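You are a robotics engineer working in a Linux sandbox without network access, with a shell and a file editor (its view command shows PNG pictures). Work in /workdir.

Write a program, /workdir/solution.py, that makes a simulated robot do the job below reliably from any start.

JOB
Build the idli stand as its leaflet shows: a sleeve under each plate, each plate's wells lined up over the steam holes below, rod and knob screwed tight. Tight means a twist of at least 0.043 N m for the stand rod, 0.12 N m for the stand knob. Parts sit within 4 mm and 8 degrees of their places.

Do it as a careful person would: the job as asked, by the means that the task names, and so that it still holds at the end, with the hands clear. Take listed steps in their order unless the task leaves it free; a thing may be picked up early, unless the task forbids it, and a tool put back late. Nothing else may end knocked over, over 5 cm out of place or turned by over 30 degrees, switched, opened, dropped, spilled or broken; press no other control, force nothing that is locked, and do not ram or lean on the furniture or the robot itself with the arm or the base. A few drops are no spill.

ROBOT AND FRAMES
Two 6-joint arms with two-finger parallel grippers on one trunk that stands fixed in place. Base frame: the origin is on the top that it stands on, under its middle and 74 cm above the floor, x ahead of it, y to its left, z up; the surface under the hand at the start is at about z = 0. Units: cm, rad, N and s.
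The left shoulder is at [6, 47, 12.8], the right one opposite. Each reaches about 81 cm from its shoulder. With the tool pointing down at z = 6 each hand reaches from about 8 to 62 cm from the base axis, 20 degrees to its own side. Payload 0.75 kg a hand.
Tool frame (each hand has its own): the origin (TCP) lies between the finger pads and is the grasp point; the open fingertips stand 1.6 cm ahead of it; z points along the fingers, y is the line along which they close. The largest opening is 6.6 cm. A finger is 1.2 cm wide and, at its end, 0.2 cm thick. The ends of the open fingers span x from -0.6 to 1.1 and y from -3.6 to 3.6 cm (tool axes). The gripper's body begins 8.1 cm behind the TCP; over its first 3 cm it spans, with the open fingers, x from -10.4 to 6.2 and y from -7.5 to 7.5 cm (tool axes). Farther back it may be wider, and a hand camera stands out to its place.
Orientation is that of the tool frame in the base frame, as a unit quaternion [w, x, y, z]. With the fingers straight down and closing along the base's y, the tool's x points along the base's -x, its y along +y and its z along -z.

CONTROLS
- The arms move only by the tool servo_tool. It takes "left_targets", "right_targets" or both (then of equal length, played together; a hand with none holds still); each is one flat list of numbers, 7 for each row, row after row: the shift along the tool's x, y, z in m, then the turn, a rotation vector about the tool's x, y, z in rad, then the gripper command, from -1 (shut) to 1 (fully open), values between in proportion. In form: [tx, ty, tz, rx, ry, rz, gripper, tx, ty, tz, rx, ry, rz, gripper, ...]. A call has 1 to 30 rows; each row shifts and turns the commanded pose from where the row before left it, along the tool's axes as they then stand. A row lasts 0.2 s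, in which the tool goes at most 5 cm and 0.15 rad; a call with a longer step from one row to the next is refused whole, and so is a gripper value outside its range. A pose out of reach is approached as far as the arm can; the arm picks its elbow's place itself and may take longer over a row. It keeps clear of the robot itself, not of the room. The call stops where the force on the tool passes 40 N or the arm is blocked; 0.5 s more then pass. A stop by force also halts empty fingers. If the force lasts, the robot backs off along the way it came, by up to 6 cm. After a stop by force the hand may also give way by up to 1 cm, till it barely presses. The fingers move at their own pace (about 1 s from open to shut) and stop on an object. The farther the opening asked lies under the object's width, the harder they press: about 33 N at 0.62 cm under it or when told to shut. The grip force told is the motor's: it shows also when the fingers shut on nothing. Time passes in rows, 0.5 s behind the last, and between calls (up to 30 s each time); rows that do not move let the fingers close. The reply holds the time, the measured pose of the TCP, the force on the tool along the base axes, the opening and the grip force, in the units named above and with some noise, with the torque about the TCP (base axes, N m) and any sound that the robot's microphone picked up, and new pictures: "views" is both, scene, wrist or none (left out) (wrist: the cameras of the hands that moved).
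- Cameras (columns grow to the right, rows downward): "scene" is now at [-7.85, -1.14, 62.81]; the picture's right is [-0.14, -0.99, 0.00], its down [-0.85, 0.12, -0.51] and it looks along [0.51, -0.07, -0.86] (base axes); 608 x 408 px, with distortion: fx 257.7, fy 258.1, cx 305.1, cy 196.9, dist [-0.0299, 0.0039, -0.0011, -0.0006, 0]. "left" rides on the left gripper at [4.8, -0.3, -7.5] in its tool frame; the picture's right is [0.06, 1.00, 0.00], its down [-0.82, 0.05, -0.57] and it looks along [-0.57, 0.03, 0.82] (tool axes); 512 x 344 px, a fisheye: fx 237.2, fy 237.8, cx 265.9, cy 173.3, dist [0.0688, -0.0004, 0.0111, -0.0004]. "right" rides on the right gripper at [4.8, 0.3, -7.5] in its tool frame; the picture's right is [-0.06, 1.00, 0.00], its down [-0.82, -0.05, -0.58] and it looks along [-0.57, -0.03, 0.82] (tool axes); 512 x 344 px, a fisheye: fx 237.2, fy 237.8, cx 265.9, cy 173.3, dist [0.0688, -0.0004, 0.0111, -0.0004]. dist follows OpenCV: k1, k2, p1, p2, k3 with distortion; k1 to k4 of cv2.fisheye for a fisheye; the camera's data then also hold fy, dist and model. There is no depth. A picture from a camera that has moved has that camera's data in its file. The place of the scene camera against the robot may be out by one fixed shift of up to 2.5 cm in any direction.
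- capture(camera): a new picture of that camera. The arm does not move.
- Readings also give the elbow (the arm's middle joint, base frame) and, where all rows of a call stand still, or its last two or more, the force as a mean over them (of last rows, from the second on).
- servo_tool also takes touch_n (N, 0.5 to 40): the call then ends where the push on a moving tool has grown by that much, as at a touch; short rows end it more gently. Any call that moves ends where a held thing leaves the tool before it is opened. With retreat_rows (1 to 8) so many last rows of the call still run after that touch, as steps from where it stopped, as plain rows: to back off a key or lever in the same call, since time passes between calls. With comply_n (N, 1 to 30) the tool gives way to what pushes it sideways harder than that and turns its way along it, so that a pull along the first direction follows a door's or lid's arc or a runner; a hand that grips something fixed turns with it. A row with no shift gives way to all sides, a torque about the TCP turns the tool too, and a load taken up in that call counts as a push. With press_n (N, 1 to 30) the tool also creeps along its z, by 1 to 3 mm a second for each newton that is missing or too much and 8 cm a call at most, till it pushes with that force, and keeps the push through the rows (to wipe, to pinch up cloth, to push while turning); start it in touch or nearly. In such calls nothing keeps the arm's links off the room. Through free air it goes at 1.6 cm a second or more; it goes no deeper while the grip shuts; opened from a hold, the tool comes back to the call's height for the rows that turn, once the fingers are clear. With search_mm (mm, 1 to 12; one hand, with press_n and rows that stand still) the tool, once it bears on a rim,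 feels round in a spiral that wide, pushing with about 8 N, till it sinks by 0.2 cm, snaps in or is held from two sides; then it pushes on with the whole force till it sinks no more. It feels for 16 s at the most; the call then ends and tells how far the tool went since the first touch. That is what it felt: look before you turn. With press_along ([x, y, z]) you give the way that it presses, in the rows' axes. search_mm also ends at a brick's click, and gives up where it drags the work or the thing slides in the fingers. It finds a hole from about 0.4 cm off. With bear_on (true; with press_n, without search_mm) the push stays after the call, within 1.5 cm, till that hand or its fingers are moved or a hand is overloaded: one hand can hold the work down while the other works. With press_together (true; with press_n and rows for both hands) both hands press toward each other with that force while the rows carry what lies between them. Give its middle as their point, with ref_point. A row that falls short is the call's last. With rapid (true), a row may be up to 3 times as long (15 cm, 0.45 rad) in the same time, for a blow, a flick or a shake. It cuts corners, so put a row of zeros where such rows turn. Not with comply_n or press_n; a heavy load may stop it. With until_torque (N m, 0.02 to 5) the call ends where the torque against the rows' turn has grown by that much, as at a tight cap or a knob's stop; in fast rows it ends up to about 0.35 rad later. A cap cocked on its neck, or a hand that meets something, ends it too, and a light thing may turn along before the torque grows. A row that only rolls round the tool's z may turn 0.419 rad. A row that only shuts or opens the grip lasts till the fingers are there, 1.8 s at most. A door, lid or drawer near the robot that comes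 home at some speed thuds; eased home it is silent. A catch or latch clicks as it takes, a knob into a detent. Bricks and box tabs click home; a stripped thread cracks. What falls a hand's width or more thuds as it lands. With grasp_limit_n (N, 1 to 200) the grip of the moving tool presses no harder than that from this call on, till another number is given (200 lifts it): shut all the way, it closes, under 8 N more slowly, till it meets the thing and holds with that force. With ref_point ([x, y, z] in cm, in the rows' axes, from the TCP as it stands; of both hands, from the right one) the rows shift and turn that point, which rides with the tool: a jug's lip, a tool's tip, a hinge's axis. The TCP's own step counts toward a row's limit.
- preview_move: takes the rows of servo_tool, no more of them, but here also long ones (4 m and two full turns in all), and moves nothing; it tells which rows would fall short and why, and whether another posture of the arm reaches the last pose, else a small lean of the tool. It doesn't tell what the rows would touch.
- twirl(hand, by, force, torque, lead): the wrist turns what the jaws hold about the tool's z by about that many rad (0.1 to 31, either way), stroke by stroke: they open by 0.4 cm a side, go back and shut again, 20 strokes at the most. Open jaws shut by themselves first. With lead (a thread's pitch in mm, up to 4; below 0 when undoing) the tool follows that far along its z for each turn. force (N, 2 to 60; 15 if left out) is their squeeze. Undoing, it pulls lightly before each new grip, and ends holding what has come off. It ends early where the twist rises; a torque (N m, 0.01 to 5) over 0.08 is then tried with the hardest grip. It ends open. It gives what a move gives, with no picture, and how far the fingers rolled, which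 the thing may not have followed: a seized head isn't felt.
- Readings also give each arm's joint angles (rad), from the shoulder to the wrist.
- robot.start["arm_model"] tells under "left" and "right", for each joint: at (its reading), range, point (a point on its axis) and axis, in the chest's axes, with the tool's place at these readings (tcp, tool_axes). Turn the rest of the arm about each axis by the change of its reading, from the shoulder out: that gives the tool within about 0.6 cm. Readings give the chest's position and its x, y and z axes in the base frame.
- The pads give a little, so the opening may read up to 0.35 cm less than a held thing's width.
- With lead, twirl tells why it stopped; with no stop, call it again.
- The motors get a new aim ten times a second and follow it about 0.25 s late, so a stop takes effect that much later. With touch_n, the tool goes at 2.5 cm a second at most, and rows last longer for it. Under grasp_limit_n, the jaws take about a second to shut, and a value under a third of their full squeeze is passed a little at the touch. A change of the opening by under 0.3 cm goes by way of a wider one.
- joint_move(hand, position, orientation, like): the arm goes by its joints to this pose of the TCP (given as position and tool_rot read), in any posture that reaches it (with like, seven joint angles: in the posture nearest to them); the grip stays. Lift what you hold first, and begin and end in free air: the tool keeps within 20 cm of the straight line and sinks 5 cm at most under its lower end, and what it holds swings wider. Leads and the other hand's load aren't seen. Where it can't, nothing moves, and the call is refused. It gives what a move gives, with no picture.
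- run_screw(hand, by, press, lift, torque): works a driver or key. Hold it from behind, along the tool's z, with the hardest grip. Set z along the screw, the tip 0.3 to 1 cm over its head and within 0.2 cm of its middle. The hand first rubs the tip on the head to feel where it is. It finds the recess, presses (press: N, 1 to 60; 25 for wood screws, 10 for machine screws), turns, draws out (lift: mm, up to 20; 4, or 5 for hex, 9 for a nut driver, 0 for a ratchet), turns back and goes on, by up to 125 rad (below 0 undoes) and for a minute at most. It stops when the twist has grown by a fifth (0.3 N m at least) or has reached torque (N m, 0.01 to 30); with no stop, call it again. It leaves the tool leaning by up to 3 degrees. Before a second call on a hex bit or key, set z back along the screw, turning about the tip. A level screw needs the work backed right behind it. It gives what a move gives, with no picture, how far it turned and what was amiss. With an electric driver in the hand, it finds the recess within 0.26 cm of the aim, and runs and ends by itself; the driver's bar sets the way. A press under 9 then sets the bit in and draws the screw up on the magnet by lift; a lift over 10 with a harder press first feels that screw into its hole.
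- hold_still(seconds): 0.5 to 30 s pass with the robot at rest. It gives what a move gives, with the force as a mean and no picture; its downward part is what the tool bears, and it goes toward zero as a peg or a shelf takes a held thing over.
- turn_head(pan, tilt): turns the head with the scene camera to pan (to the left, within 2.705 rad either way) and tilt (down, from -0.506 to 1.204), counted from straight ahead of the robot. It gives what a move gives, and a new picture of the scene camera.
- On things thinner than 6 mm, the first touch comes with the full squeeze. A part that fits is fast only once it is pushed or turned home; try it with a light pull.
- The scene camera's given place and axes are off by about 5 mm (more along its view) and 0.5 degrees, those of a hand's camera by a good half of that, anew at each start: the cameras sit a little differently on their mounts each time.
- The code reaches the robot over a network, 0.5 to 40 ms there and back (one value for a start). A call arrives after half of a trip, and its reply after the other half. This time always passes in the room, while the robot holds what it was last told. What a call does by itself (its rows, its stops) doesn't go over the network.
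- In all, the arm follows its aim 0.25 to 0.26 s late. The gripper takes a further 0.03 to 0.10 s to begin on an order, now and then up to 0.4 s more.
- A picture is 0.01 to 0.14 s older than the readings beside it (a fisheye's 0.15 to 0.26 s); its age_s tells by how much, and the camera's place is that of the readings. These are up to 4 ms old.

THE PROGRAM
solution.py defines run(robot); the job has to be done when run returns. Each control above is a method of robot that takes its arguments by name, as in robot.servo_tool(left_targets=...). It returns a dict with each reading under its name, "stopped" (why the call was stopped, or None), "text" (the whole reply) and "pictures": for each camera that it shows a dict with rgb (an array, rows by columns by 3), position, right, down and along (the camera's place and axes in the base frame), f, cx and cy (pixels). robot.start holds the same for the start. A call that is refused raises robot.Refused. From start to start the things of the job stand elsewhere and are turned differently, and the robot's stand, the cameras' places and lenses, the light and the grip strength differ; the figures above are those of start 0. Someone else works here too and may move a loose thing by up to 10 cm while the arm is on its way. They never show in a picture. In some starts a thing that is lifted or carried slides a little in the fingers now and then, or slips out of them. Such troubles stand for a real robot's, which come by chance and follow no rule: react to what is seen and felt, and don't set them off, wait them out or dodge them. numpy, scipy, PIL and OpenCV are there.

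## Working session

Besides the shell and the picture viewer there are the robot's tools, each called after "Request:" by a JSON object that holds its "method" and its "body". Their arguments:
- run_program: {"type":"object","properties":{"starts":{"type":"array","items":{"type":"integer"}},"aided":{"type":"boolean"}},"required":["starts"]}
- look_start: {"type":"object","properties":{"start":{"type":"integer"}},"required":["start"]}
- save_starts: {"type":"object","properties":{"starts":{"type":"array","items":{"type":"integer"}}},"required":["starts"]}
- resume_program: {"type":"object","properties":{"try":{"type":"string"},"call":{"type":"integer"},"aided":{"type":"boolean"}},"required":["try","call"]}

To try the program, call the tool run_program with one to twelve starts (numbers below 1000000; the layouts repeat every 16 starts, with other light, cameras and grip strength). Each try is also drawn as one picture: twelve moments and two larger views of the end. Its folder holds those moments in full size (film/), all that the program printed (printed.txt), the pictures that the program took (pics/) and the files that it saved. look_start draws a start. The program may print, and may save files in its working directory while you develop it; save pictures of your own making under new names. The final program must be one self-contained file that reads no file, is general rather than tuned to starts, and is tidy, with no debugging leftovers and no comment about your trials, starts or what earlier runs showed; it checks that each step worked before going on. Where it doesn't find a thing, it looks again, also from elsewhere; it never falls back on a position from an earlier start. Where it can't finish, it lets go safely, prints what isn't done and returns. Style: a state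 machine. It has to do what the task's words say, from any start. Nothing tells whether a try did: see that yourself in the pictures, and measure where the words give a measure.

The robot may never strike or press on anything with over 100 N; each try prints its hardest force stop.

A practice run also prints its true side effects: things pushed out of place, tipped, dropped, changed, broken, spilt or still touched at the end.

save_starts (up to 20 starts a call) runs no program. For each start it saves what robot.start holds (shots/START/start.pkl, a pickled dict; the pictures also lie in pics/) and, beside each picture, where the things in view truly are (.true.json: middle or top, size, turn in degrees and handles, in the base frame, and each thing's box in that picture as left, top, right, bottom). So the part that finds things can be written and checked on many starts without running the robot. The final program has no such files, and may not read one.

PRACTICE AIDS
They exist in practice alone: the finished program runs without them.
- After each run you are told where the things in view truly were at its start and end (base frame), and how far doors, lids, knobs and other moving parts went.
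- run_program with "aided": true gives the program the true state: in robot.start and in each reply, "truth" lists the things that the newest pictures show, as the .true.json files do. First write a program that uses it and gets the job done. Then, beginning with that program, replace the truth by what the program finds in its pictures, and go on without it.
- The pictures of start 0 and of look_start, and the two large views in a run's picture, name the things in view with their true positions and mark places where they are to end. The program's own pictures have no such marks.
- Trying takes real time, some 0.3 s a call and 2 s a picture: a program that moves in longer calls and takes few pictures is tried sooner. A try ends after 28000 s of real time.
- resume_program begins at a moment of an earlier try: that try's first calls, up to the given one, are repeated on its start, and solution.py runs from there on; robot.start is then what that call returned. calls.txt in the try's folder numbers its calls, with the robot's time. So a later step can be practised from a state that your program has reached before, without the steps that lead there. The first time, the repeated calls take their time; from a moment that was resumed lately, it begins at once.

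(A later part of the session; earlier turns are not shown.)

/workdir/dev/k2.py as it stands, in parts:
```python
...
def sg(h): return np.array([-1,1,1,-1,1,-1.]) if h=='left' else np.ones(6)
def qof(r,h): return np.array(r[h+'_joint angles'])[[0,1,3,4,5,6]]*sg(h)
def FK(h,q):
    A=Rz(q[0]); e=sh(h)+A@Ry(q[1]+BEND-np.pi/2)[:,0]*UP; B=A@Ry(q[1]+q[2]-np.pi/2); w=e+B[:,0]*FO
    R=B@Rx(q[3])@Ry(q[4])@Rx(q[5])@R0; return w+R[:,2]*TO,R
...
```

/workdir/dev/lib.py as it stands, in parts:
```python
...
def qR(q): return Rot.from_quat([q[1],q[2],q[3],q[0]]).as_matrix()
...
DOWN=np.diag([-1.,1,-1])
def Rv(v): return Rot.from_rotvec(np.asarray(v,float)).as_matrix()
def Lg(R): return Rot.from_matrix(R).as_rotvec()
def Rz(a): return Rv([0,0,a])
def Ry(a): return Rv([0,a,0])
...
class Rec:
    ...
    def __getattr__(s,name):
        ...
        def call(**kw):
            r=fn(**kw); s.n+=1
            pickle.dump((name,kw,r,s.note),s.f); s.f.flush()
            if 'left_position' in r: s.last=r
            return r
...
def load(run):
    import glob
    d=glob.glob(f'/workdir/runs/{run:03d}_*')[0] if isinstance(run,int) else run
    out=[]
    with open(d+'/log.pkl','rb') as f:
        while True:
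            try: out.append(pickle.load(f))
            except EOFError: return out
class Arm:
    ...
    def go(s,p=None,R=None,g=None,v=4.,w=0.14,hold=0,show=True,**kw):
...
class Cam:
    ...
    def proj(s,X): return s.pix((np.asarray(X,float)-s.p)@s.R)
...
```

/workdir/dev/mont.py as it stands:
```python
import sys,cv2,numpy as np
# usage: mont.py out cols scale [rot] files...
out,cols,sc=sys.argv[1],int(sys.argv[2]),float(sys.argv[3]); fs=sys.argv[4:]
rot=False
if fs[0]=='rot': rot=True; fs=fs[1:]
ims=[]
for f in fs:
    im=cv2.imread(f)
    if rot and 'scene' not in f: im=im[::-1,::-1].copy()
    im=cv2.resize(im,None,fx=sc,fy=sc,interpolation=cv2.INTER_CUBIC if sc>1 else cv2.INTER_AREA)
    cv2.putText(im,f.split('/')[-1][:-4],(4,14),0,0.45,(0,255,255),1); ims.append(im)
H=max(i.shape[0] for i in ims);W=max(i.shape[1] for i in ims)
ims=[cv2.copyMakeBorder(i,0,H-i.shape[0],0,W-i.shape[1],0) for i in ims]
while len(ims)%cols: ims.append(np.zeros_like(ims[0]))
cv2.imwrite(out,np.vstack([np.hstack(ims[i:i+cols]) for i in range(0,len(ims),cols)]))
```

```bash
cd /workdir; export OMP_NUM_THREADS=1; python3 -c "
import sys; sys.path.insert(0,'dev')
from lib import *
for run in ('005_start2','005_start9'):
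    L=load('runs/'+run)
    for i,(nm,kw,r,note) in enumerate(L):
        if r.get('stopped'):
            h=note[0]; print(run,i,r['stopped'],'from',L[i-1][2][h+'_position'],L[i-1][2][h+'_joint angles'],'to',note[1],'at',r[h+'_position'],r[h+'_joint angles'],r[h+'_contact_force'],r[h+'_elbow'],[k for k in r if len(k)>25])
"
python3 dev/fit2.py 005_start2 005_start5 005_start9 005_start12 | wc -l
for h in left right; do python3 dev/kin.py $h 005_start2 005_start5 005_start9 005_start12 | grep -A1 '+base' | grep -v '^--'; done
```

```text
005_start2 35 stopped in row 9 (right hand): the force on the tool passed its limit at 40 N (the readings are from after the stop); the commanded pose is now the measured one from [25.96, -41.52, 14.33] [0.555, -0.384, 0.0, 2.281, -0.3, 1.401, 0.855] to [ 30.998 -60.324  10.441] at [30.22, -56.25, 10.77] [-0.595, -0.009, 0.0, 2.075, 0.304, 1.449, -0.937] [1.8, -0.3, -0.6] [10.68, -50.19, 42.89] ["right joints allow a turn about the tool's z of", 'the right forearm leant on something, up to 38 N', 'stopped in row 9 (right hand)']
005_start9 32 stopped in row 11 (right hand): the force on the tool passed its limit at 50 N (the readings are from after the stop); the commanded pose is now the measured one from [49.28, -41.83, 16.32] [0.22, 0.454, 0.0, 1.183, -0.227, 1.761, 1.553] to [ 24.875 -70.591  13.458] at [30.56, -63.73, 14.35] [-0.693, 0.007, 0.0, 1.88, 0.145, 1.517, 1.044] [1.0, -1.5, -0.1] [10.71, -51.02, 42.78] ["right joints allow a turn about the tool's z of", 'stopped in row 11 (right hand)']
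126
+base off [ 0.93 -0.03 -0.72 -3.16  1.39  0.7 ] g [-0.   -0.03  0.2  -0.09  0.14 -0.  ] mount [-0.02  0.66 -1.21] [-0.06  0.18  0.5 ] base [ 0.47  0.26 -0.  ] [ 0.39 -0.22  0.23]
   med [0.042 0.029 0.031 0.034 0.055 0.037] rms [0.058 0.071 0.045 0.061 0.057 0.064]
+base off [-0.54  0.13 -0.1   2.12  0.29  1.95] g [-0.    0.04  0.06 -0.18  0.32  0.  ] mount [-0.49  0.27 -0.15] [-0.06  0.05 -0.17] base [ 0.03 -0.32  0.  ] [0.31 0.2  0.14]
   med [0.036 0.055 0.023 0.023 0.029 0.055] rms [0.184 0.066 0.04  0.07  0.067 0.354]
+base off [-1.42  0.26 -0.42  4.76  0.84  3.66] g [ 0.   -0.02  0.07  0.3   0.3  -0.  ] mount [-0.29 -0.24  0.78] [-0.2  -0.12  0.29] base [-0.17  0.11  0.  ] [0.16 0.47 0.26]
   med [0.034 0.025 0.027 0.016 0.034 0.018] rms [0.124 0.032 0.032 0.028 0.112 0.101]
+base off [-0.93 -0.08  0.77  2.62  0.27 -1.59] g [-0.   -0.01 -0.17 -0.49 -0.11 -0.  ] mount [-0.18  0.47 -0.52] [0.12 0.16 0.01] base [-0.15 -0.1   0.  ] [0.15 0.22 0.01]
   med [0.022 0.037 0.019 0.02  0.018 0.035] rms [0.039 0.044 0.036 0.026 0.029 0.073]
+base off [-0.87 -0.68  0.77  2.38  1.3  -2.99] g [-0.    0.05 -0.06 -0.54 -1.03  0.  ] mount [-0.05 -0.92  1.32] [ 0.19  0.23 -0.63] base [ 0.05  0.02 -0.  ] [ 0.68 -0.03 -0.08]
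   med [0.02  0.019 0.015 0.021 0.039 0.057] rms [0.156 0.047 0.06  0.034 0.095 0.092]
+base off [ 0.64  0.03 -0.93 -2.22 -1.61  2.71] g [-0.   -0.03  0.19 -0.67 -0.76 -0.  ] mount [-0.02  0.92 -0.97] [ 0.14  0.09 -0.07] base [-0.07  0.22  0.  ] [-0.71  0.24 -0.11]
   med [0.031 0.03  0.026 0.045 0.026 0.037] rms [0.046 0.064 0.04  0.052 0.044 0.048]
+base off [-0.38 -0.13 -0.44  1.51 -1.87 -1.11] g [ 0.    0.   -0.01  0.35  0.44 -0.  ] mount [-0.1   0.15  0.01] [-0.02 -0.25 -0.16] base [-0.17  0.08  0.  ] [-0.98 -0.11 -0.06]
   med [0.056 0.058 0.032 0.058 0.033 0.042] rms [0.152 0.284 0.476 0.287 0.105 0.368]
+base off [-1.39 -0.18  0.03  4.06 -0.58 -4.02] g [ 0.   -0.   -0.13  0.03  0.62  0.  ] mount [-0.13 -1.22  1.39] [-0.07  0.04 -0.25] base [ 0.06  0.28 -0.  ] [-0.43 -0.26  0.11]
   med [0.053 0.023 0.016 0.033 0.035 0.03 ] rms [0.065 0.046 0.028 0.044 0.035 0.043]
```

```bash
cd /workdir
cat > solution.py <<'EOF'
import sys; sys.path.insert(0,'/workdir/dev')
from k2 import *
def run(robot):
    rob=Rec(robot); L=Arm(rob,'left'); A=Arm(rob,'right')
    k=dict(hold=2,views='wrist',show=False)
    L.go([30,30,28],show=False)
    L.go([41,18,25],Rz(-0.7)@Ry(-0.35)@DOWN,**k)
    L.go([45,15.3,22],Rz(-0.7)@Ry(-0.35)@DOWN,**k)
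    L.go([30,30,28],show=False)
    A.go([13.5,-23,7],Rz(1.3)@Ry(-0.5)@DOWN,**k)
    A.go([13.5,-19.7,6],Rz(1.3)@DOWN,**k)
    A.go([22,-9,10],Rz(0)@DOWN,g=-1,**k)
    L.go([22,12,13],Rz(-1.57)@Ry(-0.96)@DOWN,**k)
    A.go([22,-9,10],Rz(1.57)@DOWN,hold=1,show=False); rob.capture(camera='left')
    A.go([22,-9,10],Rz(3.14)@DOWN,g=-0.3,hold=1,show=False); rob.capture(camera='left'); rob.capture(camera='scene')
    L.go([13,12,9],Rz(-1.57)@Ry(-0.96)@DOWN,**k)
EOF
```

```text
(no output)
```

Request:
{"method": "run_program", "body": {"starts": [0]}}

```text
start 0: the program ran to its end; ended at 25 s after 14 calls; force stops 0; side effects: none; picture: runs/006_start0/film.png
truly, at the start (base frame, cm): idli stand foot middle [29.8, 6.6, 0.9], turned -90.0 degrees; spacer sleeve middle [30.9, -3.2, 1.4], turned -56.0 degrees; idli plate middle [29.2, 21.0, 1.2], turned -90.0 degrees; spacer sleeve middle [17.9, 7.9, 1.4], turned -7.0 degrees; idli plate middle [28.7, -20.2, 1.2], turned -68.0 degrees; spacer sleeve middle [41.0, 28.7, 1.4], turned -178.0 degrees; idli plate middle [25.3, 39.4, 1.2], turned -17.0 degrees; spacer sleeve middle [13.3, -8.1, 1.4], turned -135.0 degrees; idli plate middle [26.3, -43.8, 1.2], turned 135.0 degrees; spacer sleeve middle [47.9, -7.0, 1.4], turned 36.0 degrees; idli plate middle [50.0, 39.5, 1.2], turned -3.0 degrees; spacer sleeve middle [13.7, 6.1, 1.4], turned -176.0 degrees; idli plate middle [48.3, -31.2, 1.2], turned 93.0 degrees; stand rod middle [46.0, 14.4, 11.6], turned -91.0 degrees; stand knob middle [13.5, -19.7, 1.6], turned 64.0 degrees; sleeve holder middle [46.1, 7.3, 2.0], turned -91.0 degrees
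truly, at the end (base frame, cm): idli stand foot middle [29.8, 6.6, 0.9], turned -90.0 degrees; spacer sleeve middle [30.9, -3.2, 1.4], turned -56.0 degrees; idli plate middle [29.2, 21.0, 1.2], turned -90.0 degrees; spacer sleeve middle [17.9, 7.9, 1.4], turned -7.0 degrees; idli plate middle [28.7, -20.2, 1.2], turned -68.0 degrees; spacer sleeve middle [41.0, 28.7, 1.4], turned -178.0 degrees; idli plate middle [25.3, 39.4, 1.2], turned -17.0 degrees; spacer sleeve middle [13.3, -8.1, 1.4], turned -135.0 degrees; idli plate middle [26.3, -43.8, 1.2], turned 135.0 degrees; spacer sleeve middle [47.9, -7.0, 1.4], turned 36.0 degrees; idli plate middle [50.0, 39.5, 1.2], turned -3.0 degrees; spacer sleeve middle [13.7, 6.1, 1.4], turned -176.0 degrees; idli plate middle [48.3, -31.2, 1.2], turned 93.0 degrees; stand rod middle [46.0, 14.4, 11.6], turned -91.0 degrees; stand knob middle [13.5, -19.7, 1.6], turned 64.0 degrees; sleeve holder middle [46.1, 7.3, 2.0], turned -91.0 degrees
```

```bash
cd /workdir; P=runs/006_start0/pics; F=$(ls $P/*.png | grep -v 000_ | grep -v scene); echo $F; python3 dev/mont.py pics/a.png 3 1.3 rot $F
```

```text
runs/006_start0/pics/002_left.png runs/006_start0/pics/003_left.png runs/006_start0/pics/006_right.png runs/006_start0/pics/007_right.png runs/006_start0/pics/008_right.png runs/006_start0/pics/010_left.png runs/006_start0/pics/013_left.png runs/006_start0/pics/015_left.png runs/006_start0/pics/017_left.png
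```

View /workdir/pics/a.png

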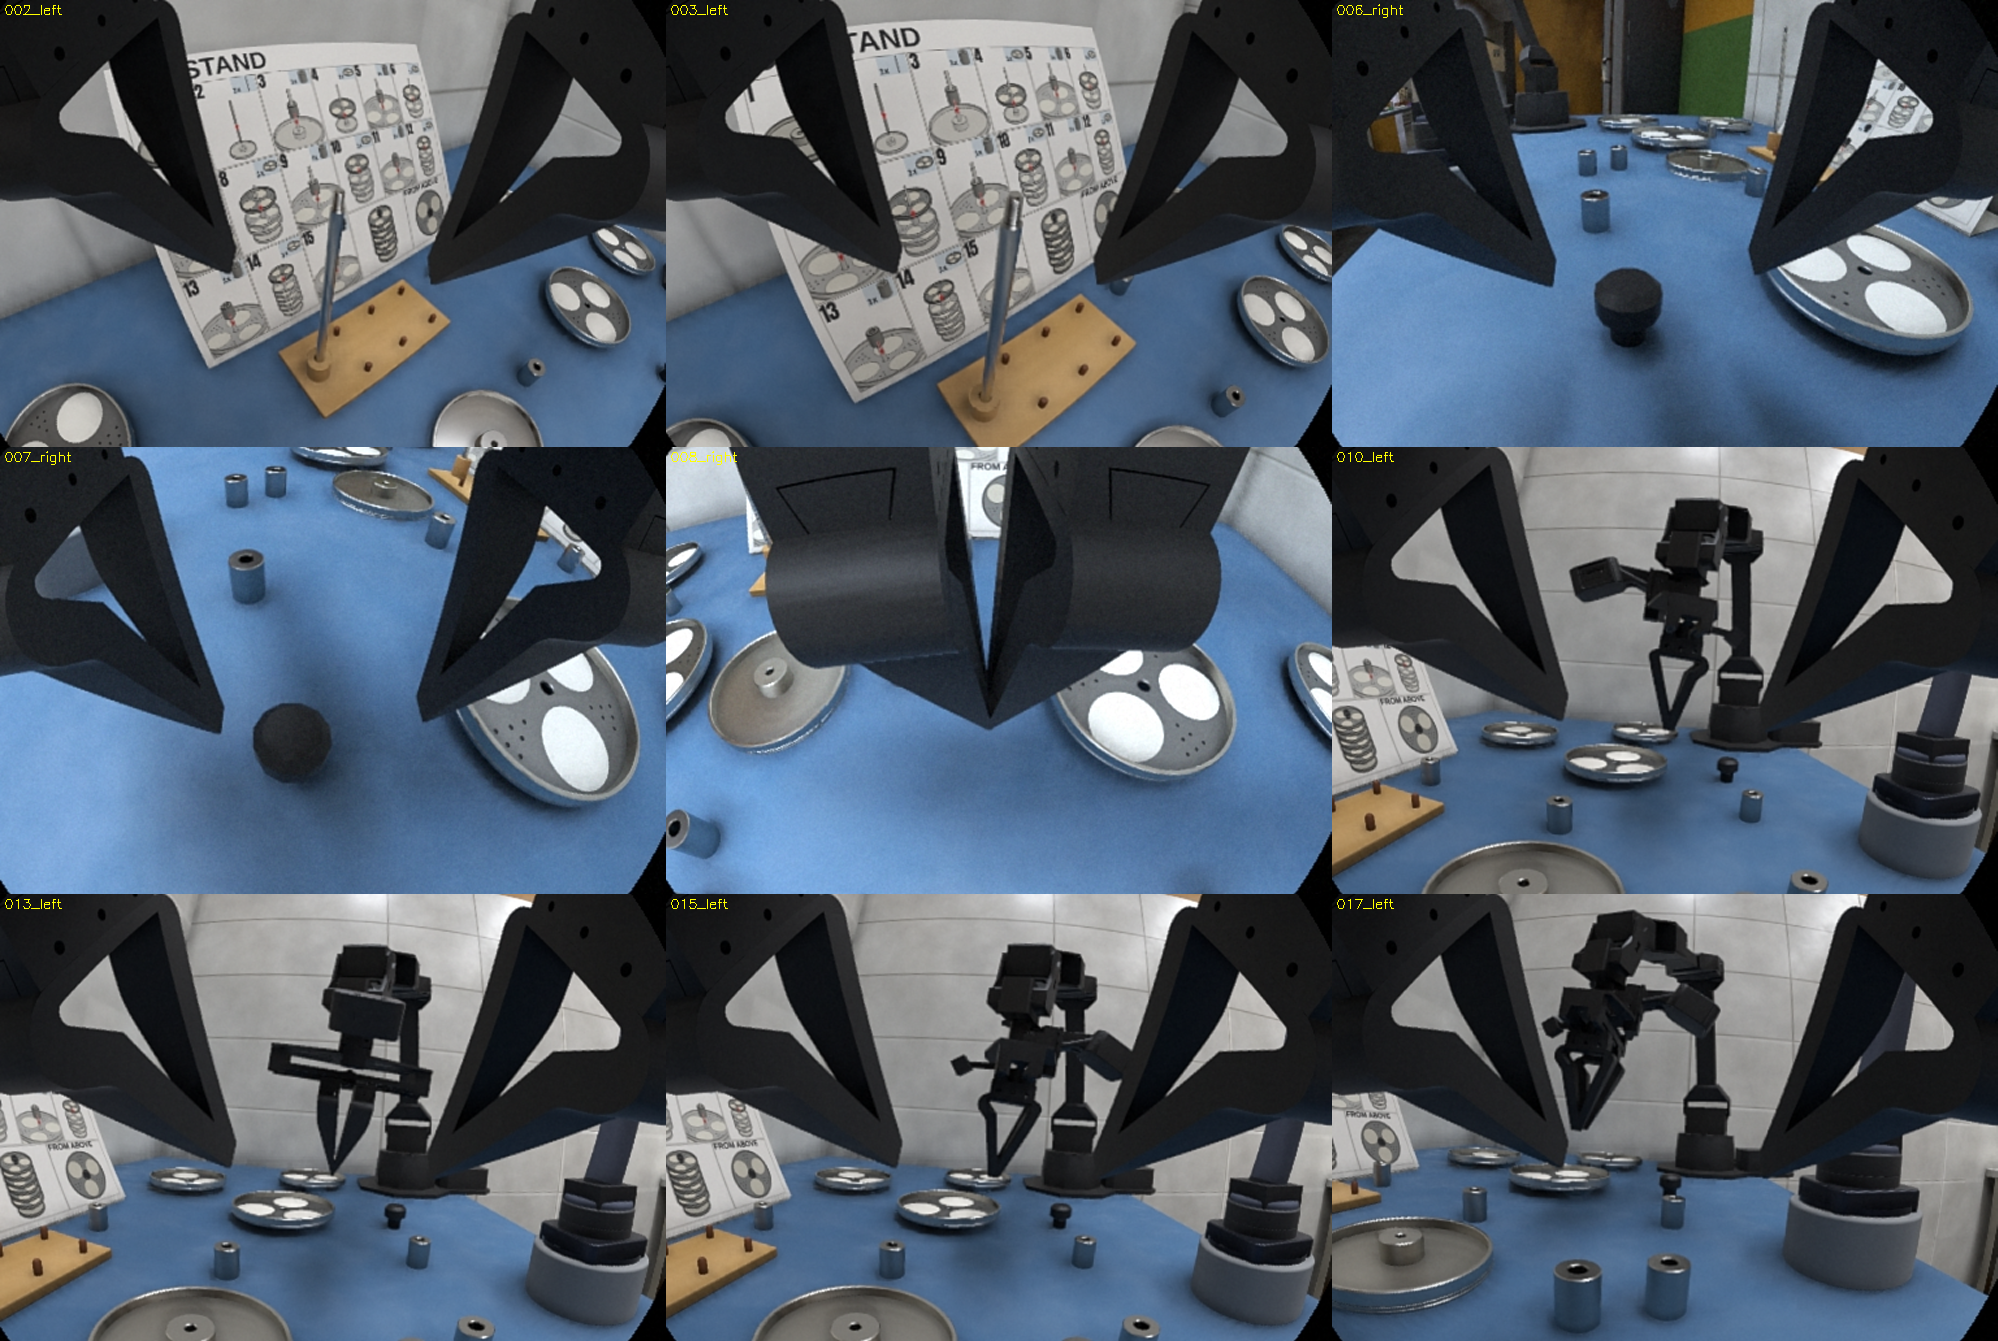

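```bash
cd /workdir; cat > dev/side.py <<'EOF'
import sys; sys.path.insert(0,'/workdir/dev')
from k2 import *
L=load('runs/006_start0')
def true(h,q):
    off=np.radians([2.25,-.13,.64,-6.39,0,1.5]) if h=='right' else np.radians([-1.0,0,0,2.6,0,0])*sg(h)
    return FK(h,q+off)
last=None;out=[]
for nm,kw,r,note in L:
    if 'left_position' in r: last=r
    if 'left' in r.get('pictures',{}) and abs(last['left_position'][1]-12)<1 and last['left_position'][0]>20:
        c=Cam(r['pictures']['left']); pl,Rl=true('left',qof(last,'left')); p0,R0_=FK('left',qof(last,'left'))
        c.p=pl+Rl@R0_.T@(c.p-p0); c.R=Rl@R0_.T@c.R
        p,R=true('right',qof(last,'right'))
        ax=0 if abs(R[0,0])>.7 else 1
        u,v=np.meshgrid(np.arange(-13,13,.04),np.arange(-25,3,.04))
        uv=c.proj(p+u[...,None]*R[:,ax]+v[...,None]*R[:,2]).astype(np.float32)
        im=cv2.remap(c.rgb[...,::-1],uv[...,0],uv[...,1],cv2.INTER_CUBIC); im=(255*(im/255.)**.5).astype(np.uint8)
        for k in range(-12,13,2): cv2.line(im,(int((k+13)/.04),0),(int((k+13)/.04),700),(0,0,255) if k==0 else (0,200,0),1); cv2.putText(im,str(k),(int((k+13)/.04)+2,695),0,.4,(0,0,255))
        for k in range(-24,3,2): cv2.line(im,(0,int((k+25)/.04)),(650,int((k+25)/.04)),(0,0,255) if k==0 else (0,200,0),1); cv2.putText(im,str(k),(2,int((k+25)/.04)-2),0,.4,(0,0,255))
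        out.append(im)
def crop(f,x,y,s,k):
    im=cv2.imread('runs/006_start0/pics/'+f)[::-1,::-1]; im=im[y-s:y+s,x-s:x+s]; im=(255*(im/255.)**k).astype(np.uint8); return cv2.resize(im,(650,650),interpolation=cv2.INTER_CUBIC)
b=np.hstack([crop('003_left.png',265,175,40,1),crop('006_right.png',228,235,40,.5),crop('003_left.png',245,300,40,1)])
cv2.imwrite('pics/a.png',np.vstack([np.hstack(out[:3]),b]))
EOF
python3 dev/side.py
```

```text
(no output)
```

View /workdir/pics/a.png

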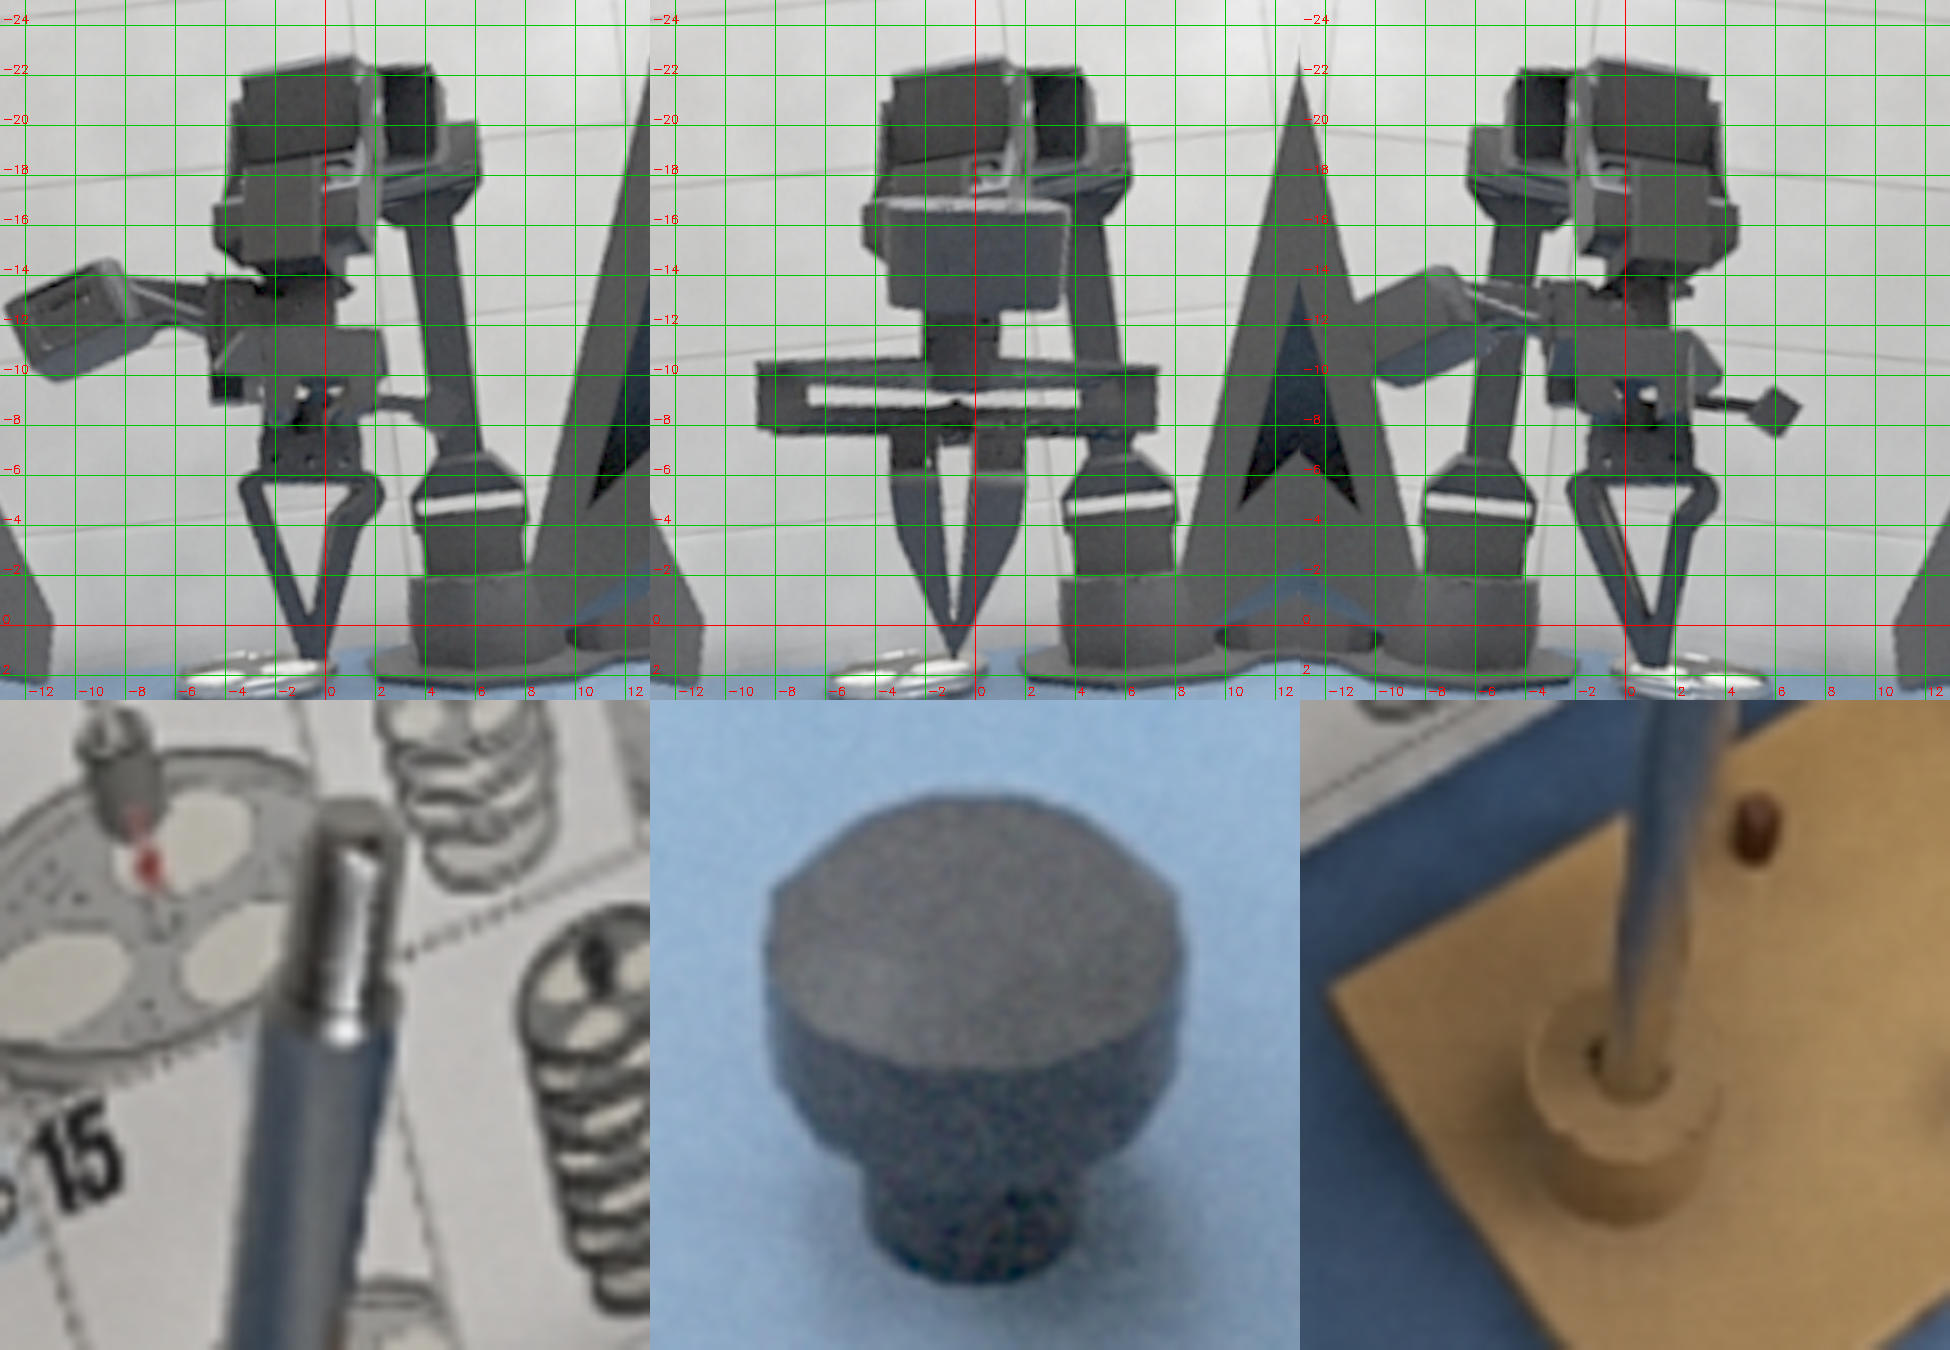

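```bash
cd /workdir
cat > dev/fing.py <<'EOF'
import sys; sys.path.insert(0,'/workdir/dev')
from k2 import *
rowsI=[]
for h in ('left','right'):
    C=[];Ms=[]
    for s in range(16):
        st=pickle.load(open(f'shots/{s}/start.pkl','rb')); c=Cam(st['pictures'][h]); R=qR(st[h+'_tool_rot']); p=np.array(st[h+'_position'])
        Ms.append(np.r_[R.T@(c.p-p),Lg(R.T@c.R)]); C.append(c)
    M=np.mean(Ms,0); print(h,M.round(4),np.std(Ms,0))
    ims=[]
    for y in (-3.3,3.3):
        u,v=np.meshgrid(np.arange(-3.5,4.5,.02),np.arange(-6,3,.02)); acc=[]
        for c in C:
            c.p=M[:3];c.R=Rv(M[3:]); uv=c.proj(np.stack([u,0*u+y,v],-1)).astype(np.float32)
            acc.append(cv2.remap(c.rgb[...,::-1],uv[...,0],uv[...,1],cv2.INTER_CUBIC))
        for im in (np.median(acc,0),acc[3]):
            im=(255*(im/255.)**.5).astype(np.uint8).copy()
            for k in range(-3,5): cv2.line(im,(int((k+3.5)/.02),0),(int((k+3.5)/.02),700),(0,0,255) if k==0 else (0,200,0),1)
            for k in range(-6,3): cv2.line(im,(0,int((k+6)/.02)),(650,int((k+6)/.02)),(0,0,255) if k==0 else (0,200,0),1)
            ims.append(im)
    rowsI.append(np.hstack(ims))
cv2.imwrite('pics/a.png',np.vstack(rowsI))
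EOF
python3 dev/fing.py
```

```text
left [ 4.737 -0.315 -7.455 -0.49  -0.461  1.459] [0.043 0.035 0.012 0.001 0.001 0.001]
right [ 4.749  0.291 -7.442 -0.468 -0.498  1.575] [0.025 0.021 0.019 0.001 0.002 0.001]
```

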